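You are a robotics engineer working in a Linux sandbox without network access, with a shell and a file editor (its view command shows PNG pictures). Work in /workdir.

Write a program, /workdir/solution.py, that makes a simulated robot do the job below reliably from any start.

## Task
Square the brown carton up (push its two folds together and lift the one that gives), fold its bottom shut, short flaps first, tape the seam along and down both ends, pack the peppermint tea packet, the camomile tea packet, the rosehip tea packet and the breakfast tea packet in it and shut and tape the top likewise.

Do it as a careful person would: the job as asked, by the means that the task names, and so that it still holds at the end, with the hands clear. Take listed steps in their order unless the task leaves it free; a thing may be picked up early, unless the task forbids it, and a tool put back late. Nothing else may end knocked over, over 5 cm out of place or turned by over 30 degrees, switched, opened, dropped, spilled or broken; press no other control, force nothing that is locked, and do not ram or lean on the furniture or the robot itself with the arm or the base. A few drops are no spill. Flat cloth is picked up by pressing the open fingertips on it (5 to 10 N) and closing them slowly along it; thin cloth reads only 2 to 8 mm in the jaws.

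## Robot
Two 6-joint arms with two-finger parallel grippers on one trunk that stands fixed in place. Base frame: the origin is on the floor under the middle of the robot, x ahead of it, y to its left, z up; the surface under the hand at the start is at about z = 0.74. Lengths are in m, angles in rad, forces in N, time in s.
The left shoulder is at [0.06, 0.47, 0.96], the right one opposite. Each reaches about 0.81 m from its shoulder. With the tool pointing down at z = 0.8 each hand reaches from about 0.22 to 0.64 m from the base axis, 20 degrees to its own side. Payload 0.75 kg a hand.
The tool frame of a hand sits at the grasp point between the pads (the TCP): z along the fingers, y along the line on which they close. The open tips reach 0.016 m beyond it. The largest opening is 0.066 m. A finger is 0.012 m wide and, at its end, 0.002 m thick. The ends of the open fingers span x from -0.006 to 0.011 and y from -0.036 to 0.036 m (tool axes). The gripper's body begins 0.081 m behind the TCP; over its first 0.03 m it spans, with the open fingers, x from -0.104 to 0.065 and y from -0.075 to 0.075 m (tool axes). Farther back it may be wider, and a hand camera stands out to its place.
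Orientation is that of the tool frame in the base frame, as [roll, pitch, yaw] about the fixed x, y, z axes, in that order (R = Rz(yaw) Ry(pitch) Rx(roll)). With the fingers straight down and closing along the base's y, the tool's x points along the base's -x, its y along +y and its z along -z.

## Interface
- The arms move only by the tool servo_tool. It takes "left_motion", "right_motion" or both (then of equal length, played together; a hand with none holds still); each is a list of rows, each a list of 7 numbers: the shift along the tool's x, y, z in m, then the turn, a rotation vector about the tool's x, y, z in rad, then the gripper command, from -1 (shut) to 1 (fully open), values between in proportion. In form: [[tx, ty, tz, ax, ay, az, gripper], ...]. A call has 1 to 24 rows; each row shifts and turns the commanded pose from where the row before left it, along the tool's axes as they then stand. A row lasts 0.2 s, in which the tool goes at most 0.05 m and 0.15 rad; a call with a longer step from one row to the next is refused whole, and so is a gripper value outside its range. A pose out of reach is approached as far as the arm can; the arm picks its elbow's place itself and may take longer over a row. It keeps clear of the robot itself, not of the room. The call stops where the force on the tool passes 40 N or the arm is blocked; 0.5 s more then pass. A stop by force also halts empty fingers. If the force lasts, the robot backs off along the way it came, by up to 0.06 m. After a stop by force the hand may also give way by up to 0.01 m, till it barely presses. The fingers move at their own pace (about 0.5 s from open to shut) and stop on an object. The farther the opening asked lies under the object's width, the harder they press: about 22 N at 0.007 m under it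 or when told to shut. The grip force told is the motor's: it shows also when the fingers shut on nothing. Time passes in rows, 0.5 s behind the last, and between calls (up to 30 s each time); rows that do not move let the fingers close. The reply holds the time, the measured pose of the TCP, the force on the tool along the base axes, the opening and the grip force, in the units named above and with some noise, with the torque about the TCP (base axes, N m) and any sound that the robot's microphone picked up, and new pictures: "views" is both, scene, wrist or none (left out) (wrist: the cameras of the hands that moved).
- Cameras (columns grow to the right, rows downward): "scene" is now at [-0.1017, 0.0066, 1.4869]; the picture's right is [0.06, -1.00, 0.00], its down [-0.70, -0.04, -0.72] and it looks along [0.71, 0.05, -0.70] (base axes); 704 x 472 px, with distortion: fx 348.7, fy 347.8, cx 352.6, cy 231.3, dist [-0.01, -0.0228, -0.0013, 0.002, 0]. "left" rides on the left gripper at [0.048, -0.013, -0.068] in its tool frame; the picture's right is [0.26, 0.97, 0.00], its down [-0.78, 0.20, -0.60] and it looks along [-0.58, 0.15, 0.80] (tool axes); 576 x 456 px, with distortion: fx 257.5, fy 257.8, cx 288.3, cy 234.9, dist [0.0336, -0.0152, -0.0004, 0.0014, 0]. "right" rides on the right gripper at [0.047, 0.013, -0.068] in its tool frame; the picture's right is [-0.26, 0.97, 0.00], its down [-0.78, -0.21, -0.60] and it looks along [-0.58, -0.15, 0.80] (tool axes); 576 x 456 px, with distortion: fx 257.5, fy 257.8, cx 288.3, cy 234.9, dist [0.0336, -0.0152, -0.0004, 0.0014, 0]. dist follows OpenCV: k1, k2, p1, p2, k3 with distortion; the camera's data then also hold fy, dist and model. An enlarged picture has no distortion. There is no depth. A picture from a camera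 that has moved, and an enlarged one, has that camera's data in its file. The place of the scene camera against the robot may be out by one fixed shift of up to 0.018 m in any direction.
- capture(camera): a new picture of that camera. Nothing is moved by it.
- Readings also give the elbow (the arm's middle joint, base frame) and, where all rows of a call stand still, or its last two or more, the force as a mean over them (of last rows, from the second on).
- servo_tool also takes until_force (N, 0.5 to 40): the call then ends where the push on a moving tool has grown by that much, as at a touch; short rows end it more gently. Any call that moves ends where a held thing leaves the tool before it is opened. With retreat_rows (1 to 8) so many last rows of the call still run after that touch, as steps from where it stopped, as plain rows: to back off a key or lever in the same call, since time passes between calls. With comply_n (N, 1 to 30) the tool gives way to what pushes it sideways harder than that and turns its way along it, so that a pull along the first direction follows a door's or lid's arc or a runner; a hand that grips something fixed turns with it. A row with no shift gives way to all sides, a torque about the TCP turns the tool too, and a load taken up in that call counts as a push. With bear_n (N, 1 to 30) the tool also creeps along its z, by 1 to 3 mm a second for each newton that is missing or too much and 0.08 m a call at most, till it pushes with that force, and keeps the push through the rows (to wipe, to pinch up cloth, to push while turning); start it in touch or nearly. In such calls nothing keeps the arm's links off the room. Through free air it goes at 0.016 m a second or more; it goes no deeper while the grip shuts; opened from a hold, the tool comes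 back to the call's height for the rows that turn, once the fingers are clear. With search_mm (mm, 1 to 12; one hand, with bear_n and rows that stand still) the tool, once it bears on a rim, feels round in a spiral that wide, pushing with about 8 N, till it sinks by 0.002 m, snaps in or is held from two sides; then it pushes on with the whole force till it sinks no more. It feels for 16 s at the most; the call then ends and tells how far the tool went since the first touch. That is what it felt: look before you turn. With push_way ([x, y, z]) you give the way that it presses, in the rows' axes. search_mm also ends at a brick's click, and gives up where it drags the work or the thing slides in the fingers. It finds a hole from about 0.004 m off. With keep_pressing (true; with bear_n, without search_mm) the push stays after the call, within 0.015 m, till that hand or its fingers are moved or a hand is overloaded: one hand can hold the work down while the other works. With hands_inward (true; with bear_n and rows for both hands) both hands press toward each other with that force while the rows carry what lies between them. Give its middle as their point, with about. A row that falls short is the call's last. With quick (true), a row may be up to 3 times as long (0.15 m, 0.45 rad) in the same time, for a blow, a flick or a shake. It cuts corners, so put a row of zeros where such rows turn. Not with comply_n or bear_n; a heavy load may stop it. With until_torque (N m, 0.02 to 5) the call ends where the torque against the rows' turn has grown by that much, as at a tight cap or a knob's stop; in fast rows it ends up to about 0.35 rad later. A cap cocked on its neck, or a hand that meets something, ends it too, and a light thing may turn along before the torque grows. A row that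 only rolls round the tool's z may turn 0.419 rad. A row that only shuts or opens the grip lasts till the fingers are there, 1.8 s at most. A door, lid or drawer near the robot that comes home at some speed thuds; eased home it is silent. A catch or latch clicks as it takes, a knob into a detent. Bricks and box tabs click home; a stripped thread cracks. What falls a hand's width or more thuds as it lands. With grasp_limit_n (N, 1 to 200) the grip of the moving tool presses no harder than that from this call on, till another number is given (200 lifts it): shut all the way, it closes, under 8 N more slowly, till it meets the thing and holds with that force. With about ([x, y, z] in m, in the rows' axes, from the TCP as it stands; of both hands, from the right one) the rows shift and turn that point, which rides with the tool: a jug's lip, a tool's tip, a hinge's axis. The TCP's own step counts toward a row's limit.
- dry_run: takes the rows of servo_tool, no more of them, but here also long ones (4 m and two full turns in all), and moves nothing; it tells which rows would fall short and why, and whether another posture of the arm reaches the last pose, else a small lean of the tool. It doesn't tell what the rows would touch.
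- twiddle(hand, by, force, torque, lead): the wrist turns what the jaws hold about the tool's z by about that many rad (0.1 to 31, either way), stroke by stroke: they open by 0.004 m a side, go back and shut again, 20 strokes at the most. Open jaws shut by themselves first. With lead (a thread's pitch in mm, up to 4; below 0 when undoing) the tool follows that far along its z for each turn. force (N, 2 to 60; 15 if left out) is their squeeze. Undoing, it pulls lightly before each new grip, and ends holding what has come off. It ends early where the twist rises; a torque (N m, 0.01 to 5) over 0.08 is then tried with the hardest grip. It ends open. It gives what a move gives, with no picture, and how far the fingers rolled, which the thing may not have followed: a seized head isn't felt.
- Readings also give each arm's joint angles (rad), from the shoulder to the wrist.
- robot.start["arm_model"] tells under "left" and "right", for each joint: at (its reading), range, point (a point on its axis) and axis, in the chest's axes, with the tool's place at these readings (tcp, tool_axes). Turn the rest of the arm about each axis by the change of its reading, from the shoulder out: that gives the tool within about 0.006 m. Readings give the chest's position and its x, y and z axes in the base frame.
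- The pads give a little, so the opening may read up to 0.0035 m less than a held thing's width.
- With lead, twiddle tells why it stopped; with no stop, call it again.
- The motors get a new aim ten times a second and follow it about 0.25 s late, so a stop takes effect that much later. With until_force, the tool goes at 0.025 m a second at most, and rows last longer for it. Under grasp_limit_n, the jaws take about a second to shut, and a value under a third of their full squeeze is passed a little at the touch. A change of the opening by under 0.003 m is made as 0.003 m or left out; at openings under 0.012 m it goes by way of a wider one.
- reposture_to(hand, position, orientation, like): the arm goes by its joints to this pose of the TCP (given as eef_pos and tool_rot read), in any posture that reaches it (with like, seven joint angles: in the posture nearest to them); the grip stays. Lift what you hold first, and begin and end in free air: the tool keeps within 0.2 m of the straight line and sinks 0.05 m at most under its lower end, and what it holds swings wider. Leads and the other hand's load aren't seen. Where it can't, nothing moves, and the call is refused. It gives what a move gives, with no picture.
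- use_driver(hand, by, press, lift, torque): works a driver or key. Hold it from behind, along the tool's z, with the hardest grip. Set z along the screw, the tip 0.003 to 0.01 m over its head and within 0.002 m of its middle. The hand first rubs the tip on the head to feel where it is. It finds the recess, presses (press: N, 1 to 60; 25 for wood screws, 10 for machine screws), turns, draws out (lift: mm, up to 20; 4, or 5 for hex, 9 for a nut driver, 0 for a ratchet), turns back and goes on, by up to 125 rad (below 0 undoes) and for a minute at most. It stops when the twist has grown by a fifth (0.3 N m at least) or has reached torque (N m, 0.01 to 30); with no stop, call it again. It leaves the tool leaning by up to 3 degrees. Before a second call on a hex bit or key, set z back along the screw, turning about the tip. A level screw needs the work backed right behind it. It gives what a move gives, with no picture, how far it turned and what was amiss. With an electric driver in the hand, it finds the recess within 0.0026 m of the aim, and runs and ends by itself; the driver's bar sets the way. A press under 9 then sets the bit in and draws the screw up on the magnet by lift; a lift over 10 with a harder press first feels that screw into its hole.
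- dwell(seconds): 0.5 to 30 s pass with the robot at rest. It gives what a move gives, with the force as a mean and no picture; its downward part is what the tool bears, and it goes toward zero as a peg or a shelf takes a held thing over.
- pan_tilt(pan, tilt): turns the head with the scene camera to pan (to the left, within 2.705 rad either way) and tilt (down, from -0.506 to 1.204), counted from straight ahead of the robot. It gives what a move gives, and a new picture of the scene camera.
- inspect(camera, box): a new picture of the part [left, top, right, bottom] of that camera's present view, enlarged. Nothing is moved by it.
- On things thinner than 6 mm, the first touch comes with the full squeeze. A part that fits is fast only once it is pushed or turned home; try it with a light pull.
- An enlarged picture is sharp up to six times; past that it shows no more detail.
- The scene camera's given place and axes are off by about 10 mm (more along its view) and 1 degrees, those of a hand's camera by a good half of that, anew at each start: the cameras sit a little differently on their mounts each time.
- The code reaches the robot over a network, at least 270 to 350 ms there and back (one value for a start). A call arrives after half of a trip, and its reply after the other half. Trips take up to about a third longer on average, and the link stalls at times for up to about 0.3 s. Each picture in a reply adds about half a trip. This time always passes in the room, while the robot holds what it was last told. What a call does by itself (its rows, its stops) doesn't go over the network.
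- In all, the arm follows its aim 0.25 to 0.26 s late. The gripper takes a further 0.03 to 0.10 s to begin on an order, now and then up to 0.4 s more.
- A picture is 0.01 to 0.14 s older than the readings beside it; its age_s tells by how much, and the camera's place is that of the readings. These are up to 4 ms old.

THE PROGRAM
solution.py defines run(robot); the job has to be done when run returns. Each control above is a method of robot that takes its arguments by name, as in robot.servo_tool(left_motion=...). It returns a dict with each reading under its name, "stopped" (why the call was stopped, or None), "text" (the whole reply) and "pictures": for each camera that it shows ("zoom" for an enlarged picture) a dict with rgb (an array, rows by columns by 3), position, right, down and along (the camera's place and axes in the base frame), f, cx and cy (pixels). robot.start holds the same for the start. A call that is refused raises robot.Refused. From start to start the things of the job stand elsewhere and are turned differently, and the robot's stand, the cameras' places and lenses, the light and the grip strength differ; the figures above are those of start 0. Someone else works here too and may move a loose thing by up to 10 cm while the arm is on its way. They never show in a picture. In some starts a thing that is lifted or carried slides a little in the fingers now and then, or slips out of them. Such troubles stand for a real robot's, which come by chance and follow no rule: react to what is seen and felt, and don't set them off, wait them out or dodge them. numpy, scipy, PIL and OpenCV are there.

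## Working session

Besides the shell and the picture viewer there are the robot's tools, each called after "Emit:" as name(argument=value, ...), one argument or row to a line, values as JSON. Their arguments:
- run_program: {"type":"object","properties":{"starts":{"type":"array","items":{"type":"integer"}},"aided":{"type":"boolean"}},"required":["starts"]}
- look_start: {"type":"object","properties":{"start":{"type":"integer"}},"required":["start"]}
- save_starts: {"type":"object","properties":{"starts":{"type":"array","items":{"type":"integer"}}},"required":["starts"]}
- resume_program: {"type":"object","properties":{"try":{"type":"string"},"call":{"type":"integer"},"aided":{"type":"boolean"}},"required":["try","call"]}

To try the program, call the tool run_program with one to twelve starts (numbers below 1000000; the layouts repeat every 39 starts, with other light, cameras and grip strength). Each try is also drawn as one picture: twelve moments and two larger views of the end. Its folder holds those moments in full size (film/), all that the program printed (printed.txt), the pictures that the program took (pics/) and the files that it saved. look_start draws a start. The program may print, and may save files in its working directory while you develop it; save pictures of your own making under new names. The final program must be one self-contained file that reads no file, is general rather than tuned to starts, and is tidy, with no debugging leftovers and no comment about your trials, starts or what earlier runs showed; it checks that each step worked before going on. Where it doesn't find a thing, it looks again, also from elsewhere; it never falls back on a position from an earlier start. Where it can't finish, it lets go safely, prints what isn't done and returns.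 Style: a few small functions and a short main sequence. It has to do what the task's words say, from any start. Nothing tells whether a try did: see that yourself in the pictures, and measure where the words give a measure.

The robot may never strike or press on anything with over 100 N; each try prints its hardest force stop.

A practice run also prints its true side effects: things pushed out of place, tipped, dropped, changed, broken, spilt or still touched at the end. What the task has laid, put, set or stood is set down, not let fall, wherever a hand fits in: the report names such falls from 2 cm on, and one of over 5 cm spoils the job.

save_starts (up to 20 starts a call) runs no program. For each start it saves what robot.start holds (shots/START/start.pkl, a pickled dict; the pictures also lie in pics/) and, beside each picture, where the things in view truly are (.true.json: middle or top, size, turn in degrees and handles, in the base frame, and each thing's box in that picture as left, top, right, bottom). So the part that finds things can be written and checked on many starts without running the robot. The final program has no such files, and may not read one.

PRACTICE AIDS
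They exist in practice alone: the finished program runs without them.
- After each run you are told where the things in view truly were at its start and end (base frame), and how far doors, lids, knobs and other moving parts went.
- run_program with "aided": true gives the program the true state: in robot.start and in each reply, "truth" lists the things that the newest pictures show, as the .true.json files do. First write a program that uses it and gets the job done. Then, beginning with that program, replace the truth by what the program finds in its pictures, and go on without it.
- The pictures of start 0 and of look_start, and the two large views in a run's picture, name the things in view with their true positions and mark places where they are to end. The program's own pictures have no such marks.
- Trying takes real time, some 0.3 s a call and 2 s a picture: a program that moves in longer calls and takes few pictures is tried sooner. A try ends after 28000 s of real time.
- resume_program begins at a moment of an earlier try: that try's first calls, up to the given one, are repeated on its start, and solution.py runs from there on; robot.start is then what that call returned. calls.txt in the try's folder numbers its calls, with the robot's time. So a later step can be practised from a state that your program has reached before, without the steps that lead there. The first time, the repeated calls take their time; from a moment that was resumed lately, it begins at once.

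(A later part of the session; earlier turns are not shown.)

```bash
cd /workdir && cat src/e_steps.py
```

```text
# ---------------------------------------------------------------- making room

FLAT = np.array([LENGTH + WIDTH, 0.124, 0.007])           # half sizes of the flat carton
BOX = np.array([LENGTH, WIDTH, UPRIGHT + 0.08 - TABLE])   # and of the open one, from the table up
HAND = np.array([*product((-0.02, 0.02), np.linspace(-0.075, 0.075, 7), (-0.088, -0.113)),        # rail
                 *product((-0.11, -0.085, -0.06), (-0.024, 0.024), (-0.109, -0.15)),              # camera mount
                 *product((0.063,), (-0.024, 0.024), (-0.085, -0.106)),                           # camera
                 *product((-0.02, 0.02), (-0.052, 0.052), (-0.045,))])                            # finger roots
FINGERS = np.array(list(product((-0.008, 0.008), (-0.032, 0.032), (0,))))
WIDE, PACKET_LOAD = opening(0.062), (0.3, np.zeros(3))


def survey(rig, bench):
    """Choose the places of work, clear of the table's edge and of the tape gun."""
    edge = next(x for x in np.arange(0.2, 0.4, 0.005) if bench.on_table((x, -0.1)) > 0 or x > 0.335)
    bench.note_backdrop()
    bench.gun_home = bench.gun()
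    x, gun = max(0.378, edge + 0.095), np.vstack(gun_shape(bench.gun_home))
    right_fold = max(-0.45, *(gun[:, 1] + np.where(np.abs(gun[:, 0] - x) < 0.08, 0.175, 0.07)))
    bench.flat_place = standing(max(x, 0.39), right_fold + LENGTH + 2 * WIDTH, -90)
    bench.station = standing(x, -0.12, -35)
    bench.packing_place = standing(x, 0.7 * (x - 0.385), 0)
    bench.depth = x + 0.16


def hand_fits(T, packets, others=()):
    return (all(gap(apply(T, FINGERS), P, PACKET) > 0.005 and gap(apply(T, HAND), P, PACKET) > 0.01 for P in packets)
            and all(gap(apply(T, HAND), *other) > 0.012 for other in (*others, (shift(-0.3), (0.49, 1, 0.835))))
            and apply(T, HAND)[:, 2].min() > TABLE + 0.015)


def packet_grips(P, leans=(0,), rolls=(0,), turns=(-1,), reaches=(0.027,)):
    """Hand poses on a packet; by default upright ones near either end, with the camera mount beyond that end."""
    return [P @ turn(Z, end) @ shift(-reach, 0, 0.004 - abs(roll) / 6000) @ turn(X, roll) @ pointing((0, 0, 0), lean(X, degrees), way * Y)
            for roll, degrees, reach, way, end in product(rolls, leans, reaches, turns, (0, 180))]


def raised(arm, T):
    """A pose high enough to pass over the open carton, drawn toward the middle of the arm's side of the table."""
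    return pose((*(0.55 * T[:2, 3] + 0.45 * np.array([0.41, 0.22 * arm.side])), 0.985), T[:3, :3])


def fetching(arm, bench, P, packets):
    """Ways to pick up a packet such that it can be lowered into the carton."""
    return [[Goal(shift(z=0.09) @ T, WIDE), Goal(T, SHUT), shift(z=0.06) @ T, raised(arm, T)]
            for T in packet_grips(P) if hand_fits(T, packets, [(bench.packing_place, BOX)])]


def outline_of(P):
    return apply(P, list(product(np.linspace(-1, 1, 5), (-1, 0, 1), (-1,))) * PACKET)


def lies_well(rig, bench, P, packets, zones, margin):
    return (all(gap(outline_of(P), *zone) > margin for zone in (*zones, (bench.packing_place, BOX + 0.01)))
            and rig.left.choose(fetching(rig.left, bench, P, packets)))


def free_spots(bench, packets, rightmost, leftmost):
    """Places on the table with room for a packet and the fingers, in an order that fills a row; those near an edge come last."""
    margin = max(0.044, bench.table[..., 1].max() / 6)

    def rank(spot):
        return spot[0] - 0.3 * spot[1] + 0.2 * abs(heading(spot[2])[0]) + 40 * max(0, margin - bench.on_table(spot))

    for x, y, yaw in sorted(product(np.arange(0.23, 0.6, 0.015), np.arange(rightmost, leftmost, 0.015), range(-180, 180, 45)), key=rank):
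        S = standing(x, y, yaw, TABLE + PACKET[2])
        points = outline_of(S)
        if bench.on_table((x, y)) > 0.022 and points[:, 0].max() < bench.depth and all(gap(points, other, PACKET) > 0.022 for other in packets):
            yield S


def carrying(arm, bench, P, packets, spots):
    """A way to carry a packet to the first of the spots that suits the arm, if there is one."""
    up = shift(z=0.055)
    grips = [T for T in packet_grips(P, (0, 25, 42), (0, 12, -12, 24, -24), (1, -1), (0, 0.025))
             if hand_fits(T, packets, bench.obstacles) and arm.choose([[T @ shift(z=-0.1), T, up @ T]])][:8]
    for S in spots if grips else ():
        ends = [(T, S @ inv(P) @ T) for T in grips if apart(P, S)[1] < 170 and hand_fits(S @ inv(P) @ T, packets, bench.obstacles)]
        chosen = arm.choose([Goal(T @ shift(z=-0.1), WIDE), Goal(T, SHUT), up @ T, up @ E, shift(z=0.012) @ E,
                             Goal(E, WIDE), E @ shift(z=-0.1)] for T, E in ends)
        if chosen:
            return arm, chosen[0]
    return None


def grasp(rig, bench, name, arm, ways):
    """Shut the hand on a thing by one of the ways, if the thing has stayed in place, and return the rest of that way."""
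    grip, *rest = rig.approach({arm: ways})[arm]
    for T in (between(arm.goal, grip.pose, 0.72), grip.pose):
        bench.confirm(name)
        rig.go(arm, T, tolerance=0.01)
    bench.confirm(name)
    rig.go(arm, grip)
    require(rig.holds(arm), f"the {name} is not in the hand")
    return rest


def laying_back(arm, lifted, middle):
    """Ways back to where a packet is being gripped. The first lays it flat even if it has come to hang from the fingers."""
    place = arm.goal[:3, 3]
    lever = (middle - place) * (1, 1, 0)
    arc = [pose(place + out * lever + up * Z, lifted[:3, :3]) for out, up in ((2.5, 0.1), (2.5, 0.05), (1.3, 0.042), (0.4, 0.02))]
    return [[raised(arm, lifted), *way] for way in (arc, [lifted])]


def pick_up(rig, bench, name, arm, ways, load=PACKET_LOAD, widths=(0.034, 0.054)):
    lifted, *rest = grasp(rig, bench, name, arm, ways)
    arm.load = load
    arm.ways_back = laying_back(arm, lifted.pose, bench.seen[name].middle) if name in PACKETS else [[lifted, lifted]]
    rig.go(arm, lifted)
    require(widths[0] < rig.width(arm) < widths[1], f"the {name} does not sit in the hand")
    return rest


def make_room(rig, bench, zones=()):
    """Move aside the packets that lie in one of the zones or cannot be packed from where they lie.

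    One that the left hand cannot get at is first brought nearer by the right hand."""
    packets = {name: bench.packet(name) for name in PACKETS if name not in bench.packed}
    for name in 3 * sorted(packets, key=lambda name: -packets[name][1, 3]):
        P, others = packets[name], [packets[other] for other in packets if other != name]
        aside = (S for S in free_spots(bench, others, 0.1, 0.5) if lies_well(rig, bench, S, others, zones, 0.012))
        nearer = (S for S in free_spots(bench, others, P[1, 3] + 0.06, 0.11) if S[0, 3] > 0.33 and not bench.obstacles)
        plan = not lies_well(rig, bench, P, others, zones, 0.003) and (
            carrying(rig.left, bench, P, others, aside) or carrying(rig.right, bench, P, others, nearer))
        if plan:
            arm, way = plan
            rig.go(arm, *pick_up(rig, bench, name, arm, [way]))
            arm.load = EMPTY
            rig.rest(arm)
            bench.expect(name, way[-2].pose)
            packets[name] = bench.packet(name)


# ---------------------------------------------------------------- squaring the carton up

def apart(A, B):
    """The distance and the angle between two poses on the table."""
    return np.linalg.norm((A - B)[:2, 3]), abs(yaw_of(inv(A) @ B))


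def dragging(arm, way, along, force):
    """Ways for a hand to press on the flat carton and take it through some poses."""
    out = unit((apply(way[0], along * X) + apply(way[-1], along * X) - 2 * arm.base[:3, 3]) * (1, 1, 0))
    for degrees in (0, 22, 42):
        T = inv(way[0]) @ pointing(apply(way[0], (along, 0, 0.011)), lean(out, degrees), np.cross(Z, out))
        yield [Goal(shift(z=0.03) @ way[0] @ T @ shift(z=-0.06), SHUT), shift(z=0.008) @ way[0] @ T,
               *(Goal(F @ T, push=-force * Z) for F in way), shift(z=0.008) @ way[-1] @ T, shift(z=0.03) @ way[-1] @ T @ shift(z=-0.06)]


def lay_ready(rig, bench):
    """Slide the flat carton to where both hands get at its folds."""
    goal, middle = bench.flat_place, shift(WIDTH)
    zones = [(goal @ shift(-0.1), (0.065, FLAT[1], 0.1)), (goal @ shift(-0.1), (0.16, 0.04, 0.1)), (bench.station, BOX + 0.025)]
    for _ in range(5):
        flat, _ = bench.lying_carton(88, OPENINGS[:1])
        distance, skew = apart(flat @ middle, goal @ middle)
        turning = [between(flat @ middle, goal @ middle, part) @ inv(middle) for part in np.linspace(0, min(1, 50 / (skew + 1)), 4)]
        make_room(rig, bench, zones + [(F @ middle, FLAT + 0.012) for F in turning[1:]])
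        if distance < 0.018 and skew < 7:
            return flat
        plans = {rig.left: list(dragging(rig.left, turning, -0.07, 6)), rig.right: list(dragging(rig.right, turning, 0.19, 6))}
        if skew < 4 or not all(arm.choose(ways) for arm, ways in plans.items()):
            plans = {rig.right: dragging(rig.right, [flat, pose((goal @ middle - flat @ middle)[:3, 3]) @ flat], 0.08, 6)}
        paths = rig.approach(plans)
        bench.confirm("carton")
        rig.move(paths, tolerance=0.03)
        rig.rest(*paths)
    raise Trouble("the flat carton does not slide into place")


GAUGE = 0.0095   # the opening at which, with one fingertip on the table, the other meets the middle of the right fold


def at_fold(flat, side, way, angle=2.0, out=-0.0015, up=0.0):
    """A fingertip against the left (side 1) or right (side -1) fold of the lying carton, which is opened by an angle."""
    fold = shift(-LENGTH, 0, 0.001) if side > 0 else shift(LENGTH, 0, 0.002) @ turn(Y, -angle) @ shift(2 * WIDTH)
    return flat @ pointing(fold[:3, 3] + (-side * out, 0, up), lean(side * X, 40), way * Z) @ shift(y=-way * (side < 0) * GAUGE / 2)


def square_up(rig, bench):
    """Push the two folds together and lift the one that gives, so far over that the carton springs back square."""
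    left, right = rig.arms
    flat, angle = bench.lying_carton()
    if angle < 20 and apart(flat, bench.flat_place)[0] > 0.03:
        flat = lay_ready(rig, bench)
    flat = flat @ shift(0.008)
    arc = [(angle, 8), *((a, force) for a, force in ((12, 8), (13, 20), (32, 14), (45, 10), (60, 10), (72, 9), (84, 8)) if a > angle)]
    over = (110, 6), (124, 4), (137, 3)
    paths = rig.approach({arm: [[Goal(at_fold(flat, arm.side, way, angle, 0.03, 0.09), grip), *(at_fold(flat, arm.side, way, a) for a, _ in (*arc, *over))]
                                for way in (1, -1)] for arm, grip in ((left, SHUT), (right, opening(GAUGE)))})
    bench.confirm("carton")

    def at(arm, *place):
        return at_fold(flat, arm.side, np.sign(paths[arm][0].pose[2, 1]), *place)

    def lifting(angle, force):
        return Goal(at(right, angle), push=(flat @ turn(Y, -angle))[:3, :3] @ (-force, 0, min(angle / 40, 1.2)))

    def bracing(angle, force):
        return Goal(at(left), push=-lifting(angle, force).push * (1, 1, 0) - 3 * Z)

    rig.move({left: [at(left, 0, 0.018, 0.01), at(left, 0, 0.018, 0.001), bracing(angle, 5)],
              right: [at(right, angle, 0, 0.01), *2 * [Goal(at(right, angle), push=-3 * Z * (angle < 5))]]})
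    for stage in arc:
        rig.move({left: [bracing(*stage)], right: [lifting(*stage)]}, tolerance=0.03)
        slack = (rig.miss(right) - rig.miss(left)) @ unit((right.goal - left.goal)[:3, 3])
        require(slack > -0.014, "the finger has slipped off the fold")
        if slack > 0.009:
            rig.move({left: [bracing(angle, 8)], right: [lifting(angle, 8)]})
            raise Trouble("the fold does not give")
    rig.move({left: [at(left, 0, 0.015, 0.008), at(left, 0, 0.06, 0.1)], right: [lifting(90, 8), lifting(100, 8)]}, speed=0.08, tolerance=0.03)
    rig.rest(left)
    rig.go(right, *(lifting(*stage) for stage in over), tolerance=0.03)
    rig.go(right, *(lifting(a, 3) for a in (120, 100, 86)), at(right, 86, 0.02, 0.1))
    rig.rest(right)
    bench.expect("carton", shift(z=WIDTH) @ flat)
    require(bench.lying_carton()[1] > 70, "the carton has not stayed square")


def stand_up(rig, bench):
    """Take the squared carton by its upper wall, and stand it on its top flaps."""
    arm = rig.right
    flat, angle = bench.lying_carton()
    B, v = lying(flat, angle), flat[:3, 1]
    wall = apply(B, WIDTH * heading(angle) - 0.005 * Z)

    def ways():
        for way in (-1, 1):
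            T, before = pointing(wall, v, way * Z), pointing(wall - 0.1 * v, lean(v, 68), way * Z)
            E = shift(z=ON_FLAPS - TABLE) @ bench.station @ turn(Z, 180) @ inv(B) @ T
            yield [Goal(shift(z=0.1) @ before, opening(0.045)), before, Goal(T, SHUT), shift(z=0.088) @ T,
                   pointing(E[:3, 3] + (0.09, 0, 0.08), -Z, way * v), shift(z=0.06) @ E, shift(z=0.012) @ E,
                   Goal(E, opening(0.026)), shift(z=0.15) @ E]

    path = rig.approach({arm: ways()})
    rig.move(path, slice(1))
    bench.confirm("carton")
    rig.move(path, slice(1, 2))
    arm.load, arm.ways_back = (0.9, 0.04 * Z), []
    rig.move(path, slice(2, -3))
    require(rig.width(arm) > 0.001, "the carton is not in the hand")
    rig.move(path, slice(-3, None))
    arm.load = EMPTY
    rig.rest(arm)
    bench.expect("carton", shift(z=0.12) @ bench.station)
    bench.obstacles = [(bench.station, BOX)]


# ---------------------------------------------------------------- carrying the carton between both hands

CLASP_LEVELS = {ON_FLAPS: 0.832, UPRIGHT: 0.82}


def on_wall(side, way, C, roll, slope, skew, out, force=0.0, up=0.0):
    """Fingertips against a long wall, the left ones shut so that both right ones bear. C lies on the axis through the hands."""
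    T = shift(0, side * (WIDTH + 0.002 + out), up) @ turn(Z if side > 0 else Y, skew) @ turn(X, side * slope) @ turn(Y, roll)
    return Goal(C @ T @ pointing((0, 0, 0), -side * Y, way * X), SHUT if side > 0 else opening(0.06), -side * force * C[:3, 1])


def clasping(side, start, end, roll):
    high, above = (pose((*C[:2, 3], 0.945), C[:3, :3]) for C in (start, end))
    for (slope, skew), way in product([(35, 28)] if side > 0 else [(35, 0), (26, 0), (48, 0), (40, 35), (40, -35)], (1, -1)):
        taking = [(start, 0, 10, skew, 0.03, 0, 0.15), *((start, 0, slope, skew, *press) for press in ((0.02, 0), (0.003, 0), (0.003, 6)))]
        shifting = [(between(start, end, part), 0, slope, skew, 0.003, 6, 0.012) for part in (0, 0.5, 1)]
        turning = [(high, 0, 25, skew, 0.002, 6), *((above, part, 0, 0, 0, 6) for part in np.linspace(0, roll, 5)), (above, roll, 25, skew, 0.002, 6)]
        leaving = [(end, roll, slope, skew, *press) for press in ((0.003, 6), (0.003, 0), (0.025, 0), (0.05, 0, 0.14))]
        goals = [on_wall(side, way, *stage) for stage in taking + (turning if roll else shifting) + leaving]
        if hand_fits(goals[1].pose, ()) and hand_fits(goals[-2].pose, ()):
            yield goals


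def push_round(rig, C):
    """Turn the carton toward the left arm, by pushing on its far end."""
< truncated lines 275-366 >
...5, 0, 0.002), (55, 0.4, 0), (75, 0.9, 0), (90, 1, 0), (103, 1, 0)

    def with_one_finger(way):
        goals = [on_face(far, B @ pointing(Z, -Z, way * X), 0.068, angle, 2.9 * share, up) for angle, share, up in stages]
        return [Goal(goal.pose @ shift(y=-0.034 * way), OPEN, goal.push) for goal in goals]

    def with_both(way):
        return [on_face(near, B @ pointing(Z, lean(X, 55), way * Z), 0.045, min(angle, 94), 4.4 * share, up)._replace(grip=SHUT)
                for angle, share, up in stages]

    paths = rig.approach({right: map(with_one_finger, (-1, 1)), left: map(with_both, (1, -1))})
    bench.confirm("carton")
    rig.move(paths, tolerance=0.012)
    wedge = pose(apply(B, (-0.004, -0.035, -0.015)), right.goal[:3, :3])
    rig.go(right, Goal(wedge, push=-3 * B[:3, 0] - 3 * Z), Goal(wedge, push=-4 * Z), speed=0.03)
    rig.go(left, shift(z=0.015) @ left.goal, shift(z=0.06) @ left.goal @ shift(z=-0.13))


def shut(rig, bench, height):
    """Fold the long flaps onto the short ones, which must stay level meanwhile, and leave the left hand holding them."""
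    left, right = rig.arms
    B, flaps = bench.carton(height)
    first, second = hinge(B, 90, -0.085), hinge(B, 270, -0.05)

    def first_flap(skew, way):
        axes = on_edge(first, skew, way, 89).pose
        return (folding(first, skew, way, LONG_FORCE, flaps[1], 78) + releasing(first, skew, way)[:-1]
                + [on_face(first, axes, 0.05, *stage) for stage in ((20, 0, 0.03), (40, 0, 0.003), (55, 2.5), (75, 5), (90, 10), (90, 0, 0.026))]
                + [on_edge(first, skew, way, 89, up=0.024), on_edge(first, skew, way, 89, 11)])

    options = list(product((30, 42), (-1, 1)))
    if flaps[1] == 90:
        return rig.move(rig.approach({left: [[on_edge(first, *option, 89, up=0.07), *first_flap(*option)[-2:]] for option in options]}))
    if flaps[1] < 30:
        hold_short_flaps(rig, bench, B)
    path = rig.approach({left: [first_flap(*option) for option in options]})
    rig.move(path, slice(-11), tolerance=0.012)
    rig.move(path, slice(-11, -3), tolerance=0.012)
    if flaps[1] < 30:
        rig.go(right, shift(z=0.12) @ right.goal, pose(0.15 * Z - 0.07 * B[:3, 1]) @ right.goal)
    rig.move(rig.approach({right: [folding(second, skew, way, LONG_FORCE, flaps[3], 89) + [on_edge(second, skew, way, 89, 11)]
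                                   for skew in (0, 8) for way in (-1, 1)]}), tolerance=0.014)
    rig.move(path, slice(-3, None), tolerance=0.012)
    rig.go(right, shift(z=0.015) @ right.goal, shift(z=0.04) @ right.goal @ shift(z=-0.1))
    rig.rest(right)


# ---------------------------------------------------------------- taping

GUN_WEIGHT, GUN_MIDDLE = 4.4, np.array([0.0265, 0, 0])

# The roller's way up one end, along the seam and round to the other end, where tilting the gun at last brings the blade on.
# Each row: place along and above, tilt, twist in the grip, push ahead and down.
FIRST_END = ((-0.14, 0, -8), (-0.137, -0.06, -8), (-0.1245, -0.06, -6), (-0.1245, -0.06, -4, 5, 4.5, 0),
             (-0.1245, -0.045, -4, 5, 4.5, -1), (-0.1245, -0.009, -4, 5, 4.5, -1), (-0.13, -0.005, -3, 2), (-0.13, 0.028, 0, 1))
ONTO_SEAM = (-0.094, 0.028, 5), (-0.094, 0.012, 5, 0, 0, 6), (-0.03, 0.012, 10, 0, 1.5, 7)
ALONG_SEAM = (0.101, 0.012, 25, 0, 1.5, 7), (0.101, 0.024, 30), (0.145, 0.026, 60), (0.145, -0.025, 60)
CUT = (0.1245, -0.055, 33, -4, -2, 0), (0.15, -0.03, 35), (0.15, 0.04, 20), (0, 0.07, 0)


def on_last_end(above, force):
    return 0.1245, above, 60, -1.3 * force, -force, force / 2


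def rolling(B, along, above, tilt, twist=0, ahead=0, down=0):
    swerve = 0.007 * (along > LENGTH)   # leaning on the last end, the gun gives way sideways by so much
    seam = B @ shift(0, swerve, 0.006) @ turn(Z, 180)
    T = seam @ pose((along, 0, above), np.c_[-Z, -X, Y]) @ turn(Z, tilt) @ turned_about(apply(inv(ROLLER), PINCH), Z, -twist)
    return Goal(T, push=ahead * seam[:3, 0] - down * Z)


def roll(rig, B, *rows):
    """Lead the roller on, and tell whether tape was heard to rip off the roll."""
    rips = rig.rips
    rig.go(rig.right, *(rolling(B, *row) for row in rows), speed=0.03, tolerance=0.025)
    return rig.rips > rips


def roll_down(rig, B):
    """Press the roller on the last end, ever harder and then to either side, till the tape is heard to take and to run on."""
    taken = False
    for aside, force in ((0, 2.5), (0.003, 4), (0.009, 4.5), (-0.007, 4.5), (0.003, 5.5)):
        end = B @ shift(y=aside)
        taken |= roll(rig, end, ALONG_SEAM[-1], on_last_end(-0.025, force))
        if taken and roll(rig, end, on_last_end(-0.03, force + 1), on_last_end(-0.065, force + 1)):
            break
    roll(rig, end, on_last_end(-0.065, force + 1), *CUT)


def on_handle(degrees, along=-0.034, depth=0.022, way=-1):
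    return pointing((along, HANDLE[1, 3], -depth), lean(X, degrees), way * Y)


def hovers(T):
    """Poses above a grip on the gun, the later ones with the nose higher."""
    return [shift(z=0.09) @ T @ turn(Y, degrees) for degrees in (10, 20, 30, 0)]


def handy_place(arm, bench, G):
    """A place near the gun, or else near its home, where the hand can take it from behind."""
    for near, ahead, yaw in product((G, bench.gun_home), (0, 0.03, 0.05, 0.07, 0.09, 0.11, -0.03), (0, 11, -11, 18, -18)):
        place, errors = shift(ahead) @ near @ turn(Z, yaw), (0, -3, 3, -6, 6) if ahead or yaw else (0, -3, 3)
        grips = [shift(-0.008 * (ahead > 0)) @ place @ turn(Z, error) @ on_handle(38) for error in errors]
        if all(hand_fits(T, (), [(bench.station, BOX)]) and arm.choose([above, T] for above in hovers(T)) for T in grips):
            return place
    raise Trouble("the tape gun is out of reach")


def slide_gun(rig, bench, start, end):
    arm, up = rig.right, shift(z=0.08)
    ways = [[Goal(up @ start @ T, opening(0.043)), Goal(start @ T, SHUT), Goal(end @ T, push=1.5 * Z), Goal(end @ T, opening(0.043)), up @ end @ T]
            for T in (on_handle(degrees, -0.04, 0.016, 1) for degrees in (10, 30))]
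    rig.go(arm, *grasp(rig, bench, "tape gun", arm, ways), tolerance=0.02)
    rig.rest(arm)
    bench.expect("tape gun", end)


def take_gun(rig, bench):
    arm, G = rig.right, bench.gun()
    for _ in range(3):
        place = handy_place(arm, bench, G)
        if np.allclose(place, G):
            break
        slide_gun(rig, bench, G, place)
        G = bench.gun()
    bench.gun_place, T = G, G @ on_handle(38)
    held = inv(on_handle(49, -0.038, 0.019))
    pick_up(rig, bench, "tape gun", arm, [[Goal(above, opening(0.043)), Goal(T, SHUT), above] for above in hovers(T)],
            (GUN_WEIGHT, apply(held, GUN_MIDDLE)), (0.018, 0.026))
    arm.frame, arm.load = TIPS @ held @ ROLLER, (GUN_WEIGHT, apply(inv(ROLLER), GUN_MIDDLE))


def put_gun_back(rig, bench):
    """Slide the gun to where it lay at first, if it has left that place."""
    for _ in range(3):
        G = bench.gun()
        if np.all(np.less(apart(G, bench.gun_home), (0.025, 20))):
            return
        slide_gun(rig, bench, G, bench.gun_home)
    raise Trouble("the tape gun does not come back to its place")


def return_gun(rig, bench):
    arm, level = rig.right, bench.gun_place @ ROLLER @ inv(rig.right.frame) @ TIPS
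    arm.frame, arm.load = TIPS, (GUN_WEIGHT, apply(inv(level) @ bench.gun_place, GUN_MIDDLE))
    T = shift(z=-0.002) @ level @ turn(Y, -9)
    rig.move(rig.approach({arm: [[above, shift(z=0.006) @ T] for above in hovers(T)]}), tolerance=0.025)
    arm.load = EMPTY
    rig.go(arm, Goal(T, opening(0.043)), tolerance=0.025)
    rig.go(arm, arm.choose([T, above] for above in hovers(T))[0][-1])
    rig.rest(arm)


def begin_strip(rig, bench, height, holding):
    """While the left hand holds the flaps, tape the far end and enough of the seam to keep them shut."""
    arm = rig.right
    rig.go(rig.left, holding)
    B, _ = bench.carton(height)
    take_gun(rig, bench)
    way = [rolling(B, *row) for row in (*FIRST_END, *ONTO_SEAM, *ALONG_SEAM, on_last_end(-0.065, 6.5), *CUT)]
    rig.approach({arm: [[shift(-0.03, -0.15, 0.02) @ way[0].pose, *way]]})
    roller = rig.where(arm)
    arm.frame = arm.frame @ inv(roller) @ bench.held_gun(roller @ inv(ROLLER)) @ ROLLER
    bench.confirm("carton")
    require(roll(rig, B, *FIRST_END) and roll(rig, B, *ONTO_SEAM), "the tape does not run off the roll")
    return B


def tape(rig, bench, height):
    """Roll a strip on. Once it holds the flaps, the left hand makes way and steadies the carton."""
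    left, right = rig.arms
    B = persist(rig, [right], begin_strip, rig, bench, height, Goal(left.goal, push=left.push))
    pins = [hinge(B, 90, -0.035) @ turn(Z, skew) @ laid_over(76, np.sign(left.goal[2, 1])) for skew in (30, 45)]
    pinning = left.onward([shift(z=0.02) @ left.goal, shift(z=0.02) @ T, Goal(T, push=-12 * Z),
                           shift(-0.01, 0.01, 0.02) @ T, shift(-0.04, 0.07, 0.1) @ T] for T in pins)
    rig.go(left, *pinning[:3])
    roll(rig, B, *ALONG_SEAM)
    roll_down(rig, B)
    rig.go(right, shift(-0.03, -0.15, 0.02) @ right.goal)
    rig.go(left, *pinning[3:])
    rig.rest(left)
    return_gun(rig, bench)


def is_taped(rig, bench, height):
    """Look at the seam and the near end with the head, and at the far end with the right hand."""
    B, _ = bench.carton(height)
    near, far = ([(end * LENGTH, 0, -down) for down in (0.012, 0.028, 0.044)] for end in (-1, 1))
    seam, view = [(along, 0, 0.006) for along in np.linspace(-0.102, 0.102, 12)], bench.zoom(B[:3, 3], 0.23)
    if not (shows_tape(view, B, seam) and shows_tape(view, B, near, 0.45)):
        return False
    rig.approach({rig.right: [[Goal(B @ pointing(far[1], (-0.6, across, -0.55), -X) @ shift(z=-0.13), OPEN)] for across in (0.6, 0.9)]})
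    view = bench.hand(rig.right)
    rig.rest(rig.right)
    return shows_tape(view, B, far, 0.28)


# ---------------------------------------------------------------- packing

# Along the carton, for each packet: where it is lowered, how far it pushes the earlier ones, and where it is let go.
SLOTS = (0.026, 0.026, 0.026), (-0.033, 0.038, -0.036), (0.022, -0.039, -0.036), (0.022, 0.022, 0.022)


def in_carton(B, along, height):
    return B @ shift(along, -0.035, height - UPRIGHT) @ turn(Y, -250 * along) @ pointing((0, 0, 0), lean(-Y, 22), X)


def over_carton(B):
    return B @ pointing((0, 0.015, 0.135), lean(-Y, 12), X)


def put_in(rig, bench, name, B, taken):
    """Lower a packet into the carton, as far from the taken places as its slot allows, and push the earlier ones aside with it."""
    arm, (enter, push, leave) = rig.left, SLOTS[len(bench.packed)]
    enter = max(enter + 0.003 * np.array(sorted(range(-4, 5), key=abs)), key=lambda x: np.abs(x - np.array(taken)).min(initial=0.034))
    make_room(rig, bench)
    others = [bench.last_packet(other) for other in PACKETS if other not in (name, *bench.packed)]
    rig.go(arm, *pick_up(rig, bench, name, arm, fetching(arm, bench, bench.last_packet(name), others)))
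    path = rig.approach({arm: [[in_carton(B, enter, height) for height in (0.99, 0.85, 0.803)]]})
    require(rig.holds(arm), f"the {name} has slipped out")
    bench.confirm("carton")
    rig.move(path, slice(1), tolerance=0.012)
    rig.move(path, slice(1, None), tolerance=0.014)
    level = rig.where(arm)[2, 3] + 0.002
    rig.go(arm, *(in_carton(B, along, level) for along in (enter, push, leave)), Goal(in_carton(B, leave, level - 0.012), opening(0.057)))
    arm.load = EMPTY
    rig.go(arm, in_carton(B, leave, 0.85), in_carton(B, leave, 0.93), over_carton(B))


def pack(rig, bench, name):
    """Put a packet into the carton, unless it shows there already."""
    arm, B = rig.left, bring_to(rig, bench, bench.packing_place, UPRIGHT)
    rig.approach({arm: [[Goal(over_carton(B), WIDE)]]})
    view = bench.hand(arm)
    if len(packed_along(view, B, name)) < 6:
        rig.rest(arm)
        put_in(rig, bench, name, B, packed_along(view, B, *PACKETS))
        require(len(packed_along(bench.hand(arm), B, name)) >= 6, f"the {name} does not show in the carton")
    rig.rest(arm)
    bench.packed.append(name)


# ---------------------------------------------------------------- the job

def set_down(rig, arm):
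    """Lower what a hand holds, over the place that it came from, till it stands."""
    if arm.ways_back:
        with suppress(Trouble):
            rig.go(arm, *arm.onward([shift(z=up) @ arm.goal] for up in (0.18, 0.1, 0.05, 0)), tolerance=1)
            rig.move(rig.approach({arm: arm.ways_back}), tolerance=1)
    while rig.miss(arm)[2] < 0.008 and arm.goal[2, 3] > TABLE + 0.01:
        rig.go(arm, shift(z=-0.01) @ arm.goal, tolerance=1)


def let_go(rig, arms):
    """Stop pressing, set down what the hands carry, and draw them back."""
    with suppress(Trouble):
        rig.move({arm: [rig.where(arm)] for arm in arms}, tolerance=1)
    for arm in arms[::-1]:
        arm.frame = TIPS
        with suppress(Trouble):
            if arm.load[0] and rig.holds(arm):
                set_down(rig, arm)
        arm.load, arm.ways_back = EMPTY, []
        with suppress(Trouble):
            if not np.allclose(arm.joints, REST, atol=0.1):
                rig.go(arm, Goal(arm.goal, opening(rig.width(arm) + 0.018) if rig.holds(arm) else None), tolerance=1)
                rig.go(arm, *arm.onward([shift(z=up) @ arm.goal @ shift(z=up - 0.13)] for up in (0.02, 0.07, 0.13)), tolerance=1)
    rig.reset(*arms)


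def persist(rig, arms, step, *arguments):
    """Try a step up to six times."""
    for tries_left in reversed(range(6)):
        try:
            return step(*arguments)
        except Trouble as trouble:
            print(f"{step.__name__.replace('_', ' ')}: {trouble}")
            let_go(rig, arms)
            if not tries_left:
                raise


def seal(rig, bench, height):
    bring_to(rig, bench, bench.station, height)
    if not is_taped(rig, bench, height):
        shut(rig, bench, height)
        tape(rig, bench, height)
        require(is_taped(rig, bench, height), "the tape does not cover the seam and both ends")


STEPS = [("square the carton up", [(calibrate,), (survey,), (lay_ready,), (square_up,), (stand_up,)]),
         ("shut and tape the bottom", [(bend_short_flap, ON_FLAPS, 0), (bend_short_flap, ON_FLAPS, 180), (seal, ON_FLAPS)]),
         ("pack the tea", [(make_room,), (turn_over,), *((pack, name) for name in PACKETS)]),
         ("shut and tape the top", [(bend_short_flap, UPRIGHT, 0), (bend_short_flap, UPRIGHT, 180), (seal, UPRIGHT)]),
         ("put the tape gun back", [(put_gun_back,)])]


def run(robot):
    rig = Rig(robot)
    bench = Bench(rig)
    for k, (_, steps) in enumerate(STEPS):
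        try:
            for step, *arguments in steps:
                persist(rig, rig.arms, step, rig, bench, *arguments)
        except Trouble as trouble:
            print(f"Not done: {'; '.join(what for what, _ in STEPS[k:])} ({trouble}).")
            return
    print("The carton is packed and taped.")
```

```bash
cd /workdir && cat dev/x1.py && grep -n "VAR\|begin strip\|not where\|ROLLED\|does not\|HELD\|held" runs/078_start126/log.txt | head -50; cat tools/rd.py; cat tools/dev.sh
```

```text
# experiment: lean of the roller / lateral offset on the last end
VAR=[(0,0,2.5),(8,-.007,2.5),(8,-.015,2.5),(4,-.004,2.5),(0,.008,2.5),(12,-.010,2.5),(-5,.010,2.5)]; LEAN=[0]
def truegun(rig):
    t=D['new'].get('red tape gun'); W=rig.where(rig.right)@inv(ROLLER)
    c,h=np.array(t['centre']),np.array(t['handles'][0]); a=W[:3,:3]@unit((.0935,.0165,0)); b=unit(c-h)
    R=Rotation.from_rotvec(np.cross(a,b)).as_matrix()@W[:3,:3]
    if abs(b[2])<.8 and t.get('tilt') is not None:
        R=min((turn(b,d)[:3,:3]@R for d in np.arange(-25,25,.25)),key=lambda R:abs(np.degrees(np.arccos(R[2,2]))-t['tilt']))
    return pose(c,R)
def roller(rig):
    if 'red tape gun' not in D['new']: return '?'
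    P=inv(truebox())@truegun(rig)@ROLLER; v=np.degrees(to_six(inv(rig.where(rig.right))@truegun(rig)@ROLLER)[3:])
    return f"({mm(P[:3,3])} lead{-np.degrees(np.arcsin(P[0,2])):.0f} in{v[0]:.0f},{v[1]:.0f},{v[2]:.0f} w{rig.width(rig.right)*1000:.1f})"
def rolling(B, along, above, tilt, twist=0, ahead=0, down=0):
    seam = B @ shift(0, 0.007 * (along > LENGTH), 0.006) @ turn(Z, 180)
    T = seam @ pose((along, 0, above), np.c_[-Z, -X, Y]) @ turn(Z, tilt) @ turn(X,LEAN[0]*(tilt==60)) @ turned_about(apply(inv(ROLLER), PINCH), Z, -twist)
    return Goal(T, push=ahead * seam[:3, 0] - down * Z)
def roll_down(rig,B):
    _,aside,force=D['var']; end=B@shift(y=aside)
    roll(rig,end,ALONG_SEAM[-1],on_last_end(-0.025, force))
    roll(rig,end,on_last_end(-0.03, force + 1), on_last_end(-0.065, force + 1))
    roll(rig,end,*CUT)
def seal(rig,bench,height):
    for D['var'] in VAR:
        LEAN[0]=D['var'][0]; log('VAR',D['var'])
        try:
            bring_to(rig,bench,bench.station,height); shut(rig,bench,height); tape(rig,bench,height)
        except Trouble as t: log('VARFAIL',t); let_go(rig,rig.arms)
    raise Done
STEPS[1][1][2]=(seal,ON_FLAPS)
76:VAR (0, 0, 2.5)
100:[207] held gun -2,0,4 [ 0.  -3.9  0. ] ('true c', '-1,4,7', 'h', '-1,3,6')
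102:ROLLED (-0.13, 0.028, 0, 1) (124,1,27 lead-1 in-0,2,1 w21.9)
103:PRINT begin strip: the tape does not run off the roll
126:[246] held gun -2,0,5 [ 0.  -0.5 -0. ] ('true c', '-1,4,2', 'h', '-1,4,1')
130:ROLLED (-0.13, 0.028, 0, 1) (125,-5,27 lead-2 in0,-1,1 w21.9)RR
133:ROLLED (-0.03, 0.012, 10, 0, 1.5, 7) (20,-9,18 lead-1 in0,-1,-1 w21.9)RR
138:ROLLED (0.145, -0.025, 60) (-172,-72,-13 lead-8 in-1,-1,0 w21.9)
140:ROLLED (0.1245, -0.025, 60, -3.25, -2.5, 1.25) (-137,-70,-12 lead-7 in-0,-2,-0 w21.9)
142:ROLLED (0.1245, -0.065, 60, -4.55, -3.5, 1.75) (-132,-69,-43 lead-6 in1,-1,-0 w21.9)
144:ROLLED (0, 0.07, 0) (-31,-60,75 lead-9 in0,-1,-1 w21.9)
147:VARFAIL the left hand is not where it was sent
165:VAR (8, -0.007, 2.5)
180:[315] held gun -3,0,5 [ 0.  -0.7  0. ] ('true c', '-2,4,3', 'h', '-2,3,2')
184:ROLLED (-0.13, 0.028, 0, 1) (123,-4,27 lead-1 in0,-1,0 w21.9)RR
187:ROLLED (-0.03, 0.012, 10, 0, 1.5, 7) (19,-5,17 lead-1 in0,-1,-0 w21.9)RR
191:ROLLED (0.145, -0.025, 60) (-147,-2,-16 lead4 in1,-1,-0 w21.9)RRRR
193:ROLLED (0.1245, -0.025, 60, -3.25, -2.5, 1.25) (-130,-13,-21 lead6 in3,-3,-3 w22.5)
195:ROLLED (0.1245, -0.065, 60, -4.55, -3.5, 1.75) (-132,-22,-61 lead11 in6,-6,-6 w23.1)
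198:ROLLED (0, 0.07, 0) (-18,-18,75 lead-1 in0,-2,-5 w22.8)
204:VAR (8, -0.015, 2.5)
215:[357] held gun -2,0,5 [-0.  -0.5  0. ] ('true c', '-2,3,2', 'h', '-2,3,2')
219:ROLLED (-0.13, 0.028, 0, 1) (127,-2,27 lead-1 in0,-1,1 w21.9)RR
222:ROLLED (-0.03, 0.012, 10, 0, 1.5, 7) (21,-5,17 lead-1 in0,-1,-0 w21.9)RR
226:ROLLED (0.145, -0.025, 60) (-145,-3,-14 lead3 in-0,-1,-0 w21.9)RRRR
228:ROLLED (0.1245, -0.025, 60, -3.25, -2.5, 1.25) (-129,-28,-26 lead9 in4,-5,-4 w23.1)
230:ROLLED (0.1245, -0.065, 60, -4.55, -3.5, 1.75) (-130,-35,-63 lead13 in6,-8,-6 w23.4)
233:ROLLED (0, 0.07, 0) (-18,-26,76 lead-1 in0,-2,-5 w22.8)
239:VAR (4, -0.004, 2.5)
250:[399] held gun -2,0,6 [-0.  -0.9  0. ] ('true c', '-1,4,2', 'h', '-1,4,3')
254:ROLLED (-0.13, 0.028, 0, 1) (126,-5,27 lead-1 in0,-1,1 w21.9)RR
257:ROLLED (-0.03, 0.012, 10, 0, 1.5, 7) (24,-6,18 lead-1 in0,-1,1 w21.9)RR
261:ROLLED (0.145, -0.025, 60) (-146,-2,-13 lead2 in1,-2,-0 w21.9)RRRR
263:ROLLED (0.1245, -0.025, 60, -3.25, -2.5, 1.25) (-129,-9,-23 lead4 in3,-3,-4 w22.8)
265:ROLLED (0.1245, -0.065, 60, -4.55, -3.5, 1.75) (-131,-19,-65 lead10 in7,-7,-7 w23.4)
268:ROLLED (0, 0.07, 0) (-19,-16,78 lead-1 in0,-3,-5 w22.5)
274:VAR (0, 0.008, 2.5)
285:[441] held gun -2,0,6 [-0. -1. -0.] ('true c', '-1,4,4', 'h', '-1,4,3')
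289:ROLLED (-0.13, 0.028, 0, 1) (126,-2,28 lead-2 in0,-1,1 w21.9)RR
292:ROLLED (-0.03, 0.012, 10, 0, 1.5, 7) (23,-4,18 lead-1 in0,-1,0 w21.9)RRR
296:ROLLED (0.145, -0.025, 60) (-144,0,-13 lead-1 in0,-1,0 w21.9)RRRR
298:ROLLED (0.1245, -0.025, 60, -3.25, -2.5, 1.25) (-127,1,-21 lead3 in3,-4,-4 w22.5)
300:ROLLED (0.1245, -0.065, 60, -4.55, -3.5, 1.75) (-126,-3,-59 lead6 in6,-5,-6 w23.1)
303:ROLLED (0, 0.07, 0) (-19,-1,78 lead-2 in0,-2,-6 w22.8)
309:VAR (12, -0.01, 2.5)
324:[495] held gun -2,0,6 [-0. -1. -0.] ('true c', '-2,3,2', 'h', '-2,3,2')
328:ROLLED (-0.13, 0.028, 0, 1) (126,-1,27 lead-2 in0,-1,1 w21.9)RR
331:ROLLED (-0.03, 0.012, 10, 0, 1.5, 7) (23,-5,18 lead-1 in0,-2,0 w21.9)RR
335:ROLLED (0.145, -0.025, 60) (-147,-2,-15 lead5 in1,-1,-0 w21.9)RRRR
337:ROLLED (0.1245, -0.025, 60, -3.25, -2.5, 1.25) (-132,-28,-29 lead13 in5,-8,-5 w23.1)
import glob,re,sys
for f in sorted(glob.glob(f'/workdir/runs/{sys.argv[1]}*/log.txt')):
    h='';out=''
    for l in open(f):
        if m:=re.search(r"heard: ([a-z, ]+)",l): h+=''.join(w[0] for w in m[1].split(', '))
        if l.startswith('ROLLED'):
            m=re.search(r'\) \((-?\d+),(-?\d+),(-?\d+)',l)
            if '(0.1245' in l: out+=f" {m[2]},{m[3]}{h}" if m else ' ?'+h
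            if '(0, 0.07' in l: out+=' '+h+' |'
            h=''
    print(f[-11:-8],out)
#!/bin/bash
# dev.sh [UPTO] [MAXBAD] [try call]
cd /workdir; cat src/*.py dev/over.py $X > solution.py
r=None; [ -n "$3" ] && r="('$3',$4)"
echo "UPTO,MAXBAD,RESUME=${1:-0},${2:-0},$r" >> solution.py; echo "FINE=[$FINE]" >> solution.py; python3 -m py_compile solution.py && echo built
```

```bash
cd /workdir && cat dev/over.py | head -150
```

```text
# ---- development only
import pickle, os, sys, time, builtins, traceback
_LOG=open('log.txt','a'); D=dict(n=0,T={},new={},step='',k=0)
def log(*a): _LOG.write(' '.join(map(str,a))+'\n'); _LOG.flush()
def print(*a): log('PRINT',*a); builtins.print(*a)
np.set_printoptions(precision=3,suppress=True,linewidth=200)
def mm(v): return ','.join(f'{x*1000:.0f}' for x in v)
def pz(T): return f'{mm(T[:2,3])},{yaw_of(T):.0f}'
def line():
    return '/'.join(f'{f.lineno}' for f in traceback.extract_stack() if f.filename==Rig.go.__code__.co_filename and survey.__code__.co_firstlineno<f.lineno<log.__code__.co_firstlineno and f.name not in('persist','run','seal'))
_call=Rig.call
def call(s,control,**k):
    D['n']+=1; real=s.robot
    class Spy:
        Refused=real.Refused
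        def __getattr__(_,c):
            def f(**k):
                r=getattr(real,c)(**k)
                if r.get('truth'): D['new']={t['name']:t for t in r['truth']}; D['T'].update(D['new'])
                extra=[l for l in r['text'].split('\n') if l and not l.startswith(('t:','left_','right_','stops so far','chest','head','left joints','right joints'))]
                if extra and c in('servo_tool','reposture_to') and k.get('views','none')=='none': log(f"   [{D['n']}] >>",[e[:200] for e in extra])
                return r
            return f
    s.robot=Spy()
    try: return _call(s,control,**k)
    finally: s.robot=real
Rig.call=call
def boxtruth():
    c=D['new'].get('brown carton')
    return (f"box {mm(c['centre'])},{c.get('yaw')},t{c.get('tilt')} " if c else '')+' '.join(''.join(w[0] for w in n.split()[2:4])+f"{t['now']:.0f}" for n,t in sorted(D['new'].items()) if 'now' in t and abs(t['now'])>1.5)
_move=Rig.move
FINE=(); ROWS=0
def move(s,paths,*a,**k):
    n=len(next(iter(paths.values()))[a[0] if a else slice(None)])
    if D['k'] in FINE and n>1:
        for i in range(n): move(s,{x:list(g)[a[0] if a else slice(None)][i:i+1] for x,g in paths.items()},**(k if i==n-1 else dict(k,tolerance=1)))
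        return
    if ROWS and k.get('speed')==.03 and k.get('tolerance')==.025:
        out=[]
        for g in paths[s.right]:
            r=s.rips; _move(s,{s.right:[g]},speed=.03,tolerance=1); out.append(roller(s)+'R'*(s.rips-r))
        log('ROLL',*out)
        paths={s.right:paths[s.right][-1:]}
    try: return _move(s,paths,*a,**k)
    finally:
        b=boxtruth(); log(f"[{D['n']}] L{line()}",*[f"{x.name[0]}:{mm(s.where(x)[:3,3])} e={mm(s.miss(x))} w={s.width(x)*1000:.0f} F={mm(np.array(s.reply[x.name+'_contact_force'])/1000)}" for x in paths],'' if b==D.get('b') else '| '+b); D['b']=b
Rig.move=move
_sweep=Rig.sweep
def sweep(s,post,*a,**k):
    cross=[x.name for x,q in post.items() if q[4]*x.joints[4]<0]
    try: return _sweep(s,post,*a,**k)
    finally:
        for x,q in post.items():
            d=s.readings(x)+x.offsets-q
            if np.abs(d).max()>.06: log(f"[{D['n']}] L{line()} SWEEP {x.name} cross={x.name in cross} dq={d} to {q}")
Rig.sweep=sweep
def spy(name,true):
    old=getattr(Bench,name)
    def f(s,*a):
        r=old(s,*a); T=r[0] if isinstance(r,tuple) else r; t=D['new'].get(true(*a)) if true else None
        log(f"[{D['n']}] see {name} {a if name=='packet' else ''} {pz(T)} {r[1] if isinstance(r,tuple) else ''}",f"true {mm(t['centre'][:2])},{t.get('yaw')}" if t else '',boxtruth() if 'carton' in name else '')
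        return r
    setattr(Bench,name,f)
spy('lying_carton',None); spy('carton',None); spy('packet',lambda n:n+' packet'); spy('gun',lambda:'red tape gun')
_hg=Bench.held_gun
def hg(s,e):
    W=_hg(s,e); v=to_six(inv(e)@W); t=D['new'].get('red tape gun')
    log(f"[{D['n']}] held gun",mm(v[:3]),np.degrees(v[3:]).round(1),t and ('true c',mm(apply(inv(W),t['centre'])),'h',mm(apply(inv(W),t['handles'][0])-(-.0935,-.0165,0)))); return W
Bench.held_gun=hg
_seek=Bench.seek
_sight=View.sight
def sight(s,mask,shape,*search):
    fit=s.fit(mask,shape,*search); s.fit=lambda *a:fit; ok='bad'
    try: r=_sight(s,mask,shape,*search); ok='ok'; return r
    finally:
        del s.fit; im=np.clip(s.rgb*128,0,255).astype(np.uint8).copy(); solids=shape(fit[0],*fit[1]); ins=s.outline(solids)>0; m=mask>0
        for P in solids: cv2.polylines(im,[cv2.convexHull((s.pixels(P)*16).astype(np.int32))],True,(0,255,255),1,cv2.LINE_AA,4)
        cv2.imwrite(f"fit{D['n']:03d}_{ok}.jpg",im[...,::-1])
        if ok=='bad' and ins.any(): log(f"[{D['n']}] BAD sight {fit} in={m[ins].mean():.2f} plain={(s.plain&~m)[ins].mean():.2f} ring={m[grown(ins,8)&~grown(ins,3)].mean():.2f} edge={ins.sum()-ins[1:-1,1:-1].sum()}")
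View.sight=sight
def confirm(s,name,old=Bench.confirm):
    z=s.zoom
    def zoom(*a):
        v=z(*a); t=s.seen[name]; c=v.coloured('any')&(v.value>.35); q=v.share(v.plain,t.marks),v.share(c,t.margin),v.share(c,t.marks)
        if max(q[:2])>.03: log(f"[{D['n']}] confirm {name[:3]}",*(f'{x*100:.0f}' for x in q))
        return v
    s.zoom=zoom
    try: return old(s,name)
    finally: del s.zoom
Bench.confirm=confirm
_persist=persist
class Done(BaseException): pass
def persist(rig,arms,step,*a):
    if sys._getframe(1).f_code.co_name!='run': return _persist(rig,arms,step,*a)
    bench=a[1]; D['k']+=1
    if RESUME:
        st=pickle.load(open(f'/workdir/runs/{RESUME[0]}/st{RESUME[1]}.pkl','rb'))
        if D['k']<st['k']: return
        if D['k']==st['k']:
            D['n']=RESUME[1]; bench.__dict__.update(st['bench']); bench.seen={k:Sighting(*(*v,v[-1])[:5]) for k,v in bench.seen.items()}
            v=View.__new__(View); v.__dict__.update(bench.backdrop[0] if bench.backdrop else bench.of_scene(bench.scene).__dict__); bench.backdrop=v,bench.backdrop[1] if bench.backdrop else v.plain&False
            for arm,d in zip(rig.arms,st['arms']): arm.__dict__.update(d)
    pickle.dump(dict(k=D['k'],arms=[dict(x.__dict__,ways_back=[]) for x in rig.arms],bench={**{k:v for k,v in bench.__dict__.items() if k!='rig'},'backdrop':bench.backdrop and ({k:getattr(bench.backdrop[0],k) for k in('place','lens','distortion')},bench.backdrop[1]),'seen':{k:tuple(v) for k,v in bench.seen.items()}}),open(f"st{D['n']}.pkl",'wb'))
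    log(f"=== {D['k']} {step.__name__} {a[2:]} call {D['n']} t={rig.reply['t']}")
    if D['k']==UPTO: raise Done
    def once(*a):
        try: return step(*a)
        except Trouble:
            log('TROUBLE at',[f.lineno for f in traceback.extract_tb(sys.exc_info()[2])]); D['bad']=D.get('bad',0)+1
            if D['bad']>MAXBAD: bench.zoom(np.array([.4,-.1,.8]),.45); log(repr(sys.exc_info()[1])); raise Done
            raise
    once.__name__=step.__name__
    return _persist(rig,arms,once,*a)
_run=run
def run(robot):
    if RESUME: robot.start['pictures']=pickle.load(open('/workdir/shots/0/start.pkl','rb'))['pictures']
    try: _run(robot)
    except Done: pass
    except Exception: log(traceback.format_exc()); raise
    log('END',D['n'])
_hand=Bench.hand
def hand(s,arm): D['v']=_hand(s,arm); return D['v']
Bench.hand=hand
def packed_along(view,B,*names,old=packed_along):
    r=old(view,B,*names); log(f"[{D['n']}] inside {[n[:3] for n in names]} {len(r)}",mm([min(r),max(r)]) if r else '',*(f"{n[:3]}:{mm(apply(inv(B),t['centre']))},t{t.get('tilt')}" for n,t in D['new'].items() if 'packet' in n and abs(apply(inv(B),t['centre'])[1])<.08 and len(names)==1 and len(r)>5)); return r
def shows_tape(view,B,places,contrast=0,old=shows_tape):
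    px=view.pixels(apply(B,np.array(places)[:,None]+np.outer((-0.01,0.01,-0.046,0.046),Y))); c=cv2.remap(cv2.blur(view.rgb,(7,7)),px.astype(np.float32),None,1)+.02
    q=np.linalg.norm(np.log(c[:,:2].mean(1)/c[:,2:].mean(1)),axis=1); r=old(view,B,places,contrast)
    log(f"[{D['n']}] TAPE",'seam' if len(q)>3 else 'far' if places[0][0]>0 else 'near',r,*(f'{v*100:.0f}' for v in q)); return r
def truegun(rig):
    t=D['new'].get('red tape gun'); W=rig.where(rig.right)@inv(ROLLER)
    c,h=np.array(t['centre']),np.array(t['handles'][0]); a=W[:3,:3]@unit((.0935,.0165,0)); b=unit(c-h)
    return pose(c,Rotation.from_rotvec(np.cross(a,b)).as_matrix()@W[:3,:3])
def truebox():
    c=D['T']['brown carton']; m=np.array(c['centre'])-.076*heading((c['yaw']+90)%180); return standing(m[0],m[1],(c['yaw']+90)%180-90,ON_FLAPS if c['centre'][2]>.83 else UPRIGHT)
def roller(rig):
    if 'red tape gun' not in D['new']: return '?'
    P=inv(truebox())@truegun(rig)@ROLLER; return f"({mm(P[:3,3])} t{np.degrees(np.arctan2(P[0,0],-P[2,0])):.0f} w{rig.width(rig.right)*1000:.1f})"
def mark(rig,bench,k):
    pickle.dump(dict(k=k,arms=[dict(x.__dict__,ways_back=[]) for x in rig.arms],bench={**{k:v for k,v in bench.__dict__.items() if k!='rig'},'backdrop':bench.backdrop and ({k:getattr(bench.backdrop[0],k) for k in('place','lens','distortion')},bench.backdrop[1]),'seen':{k:tuple(v) for k,v in bench.seen.items()}}),open(f"st{D['n']}.pkl",'wb')); log('MARK',D['n'])
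def roll(rig,B,*rows,old=roll):
    r=rig.rips
    try: return old(rig,B,*rows)
    finally: log('ROLLED',rows[-1],roller(rig)+'R'*(rig.rips-r))
```

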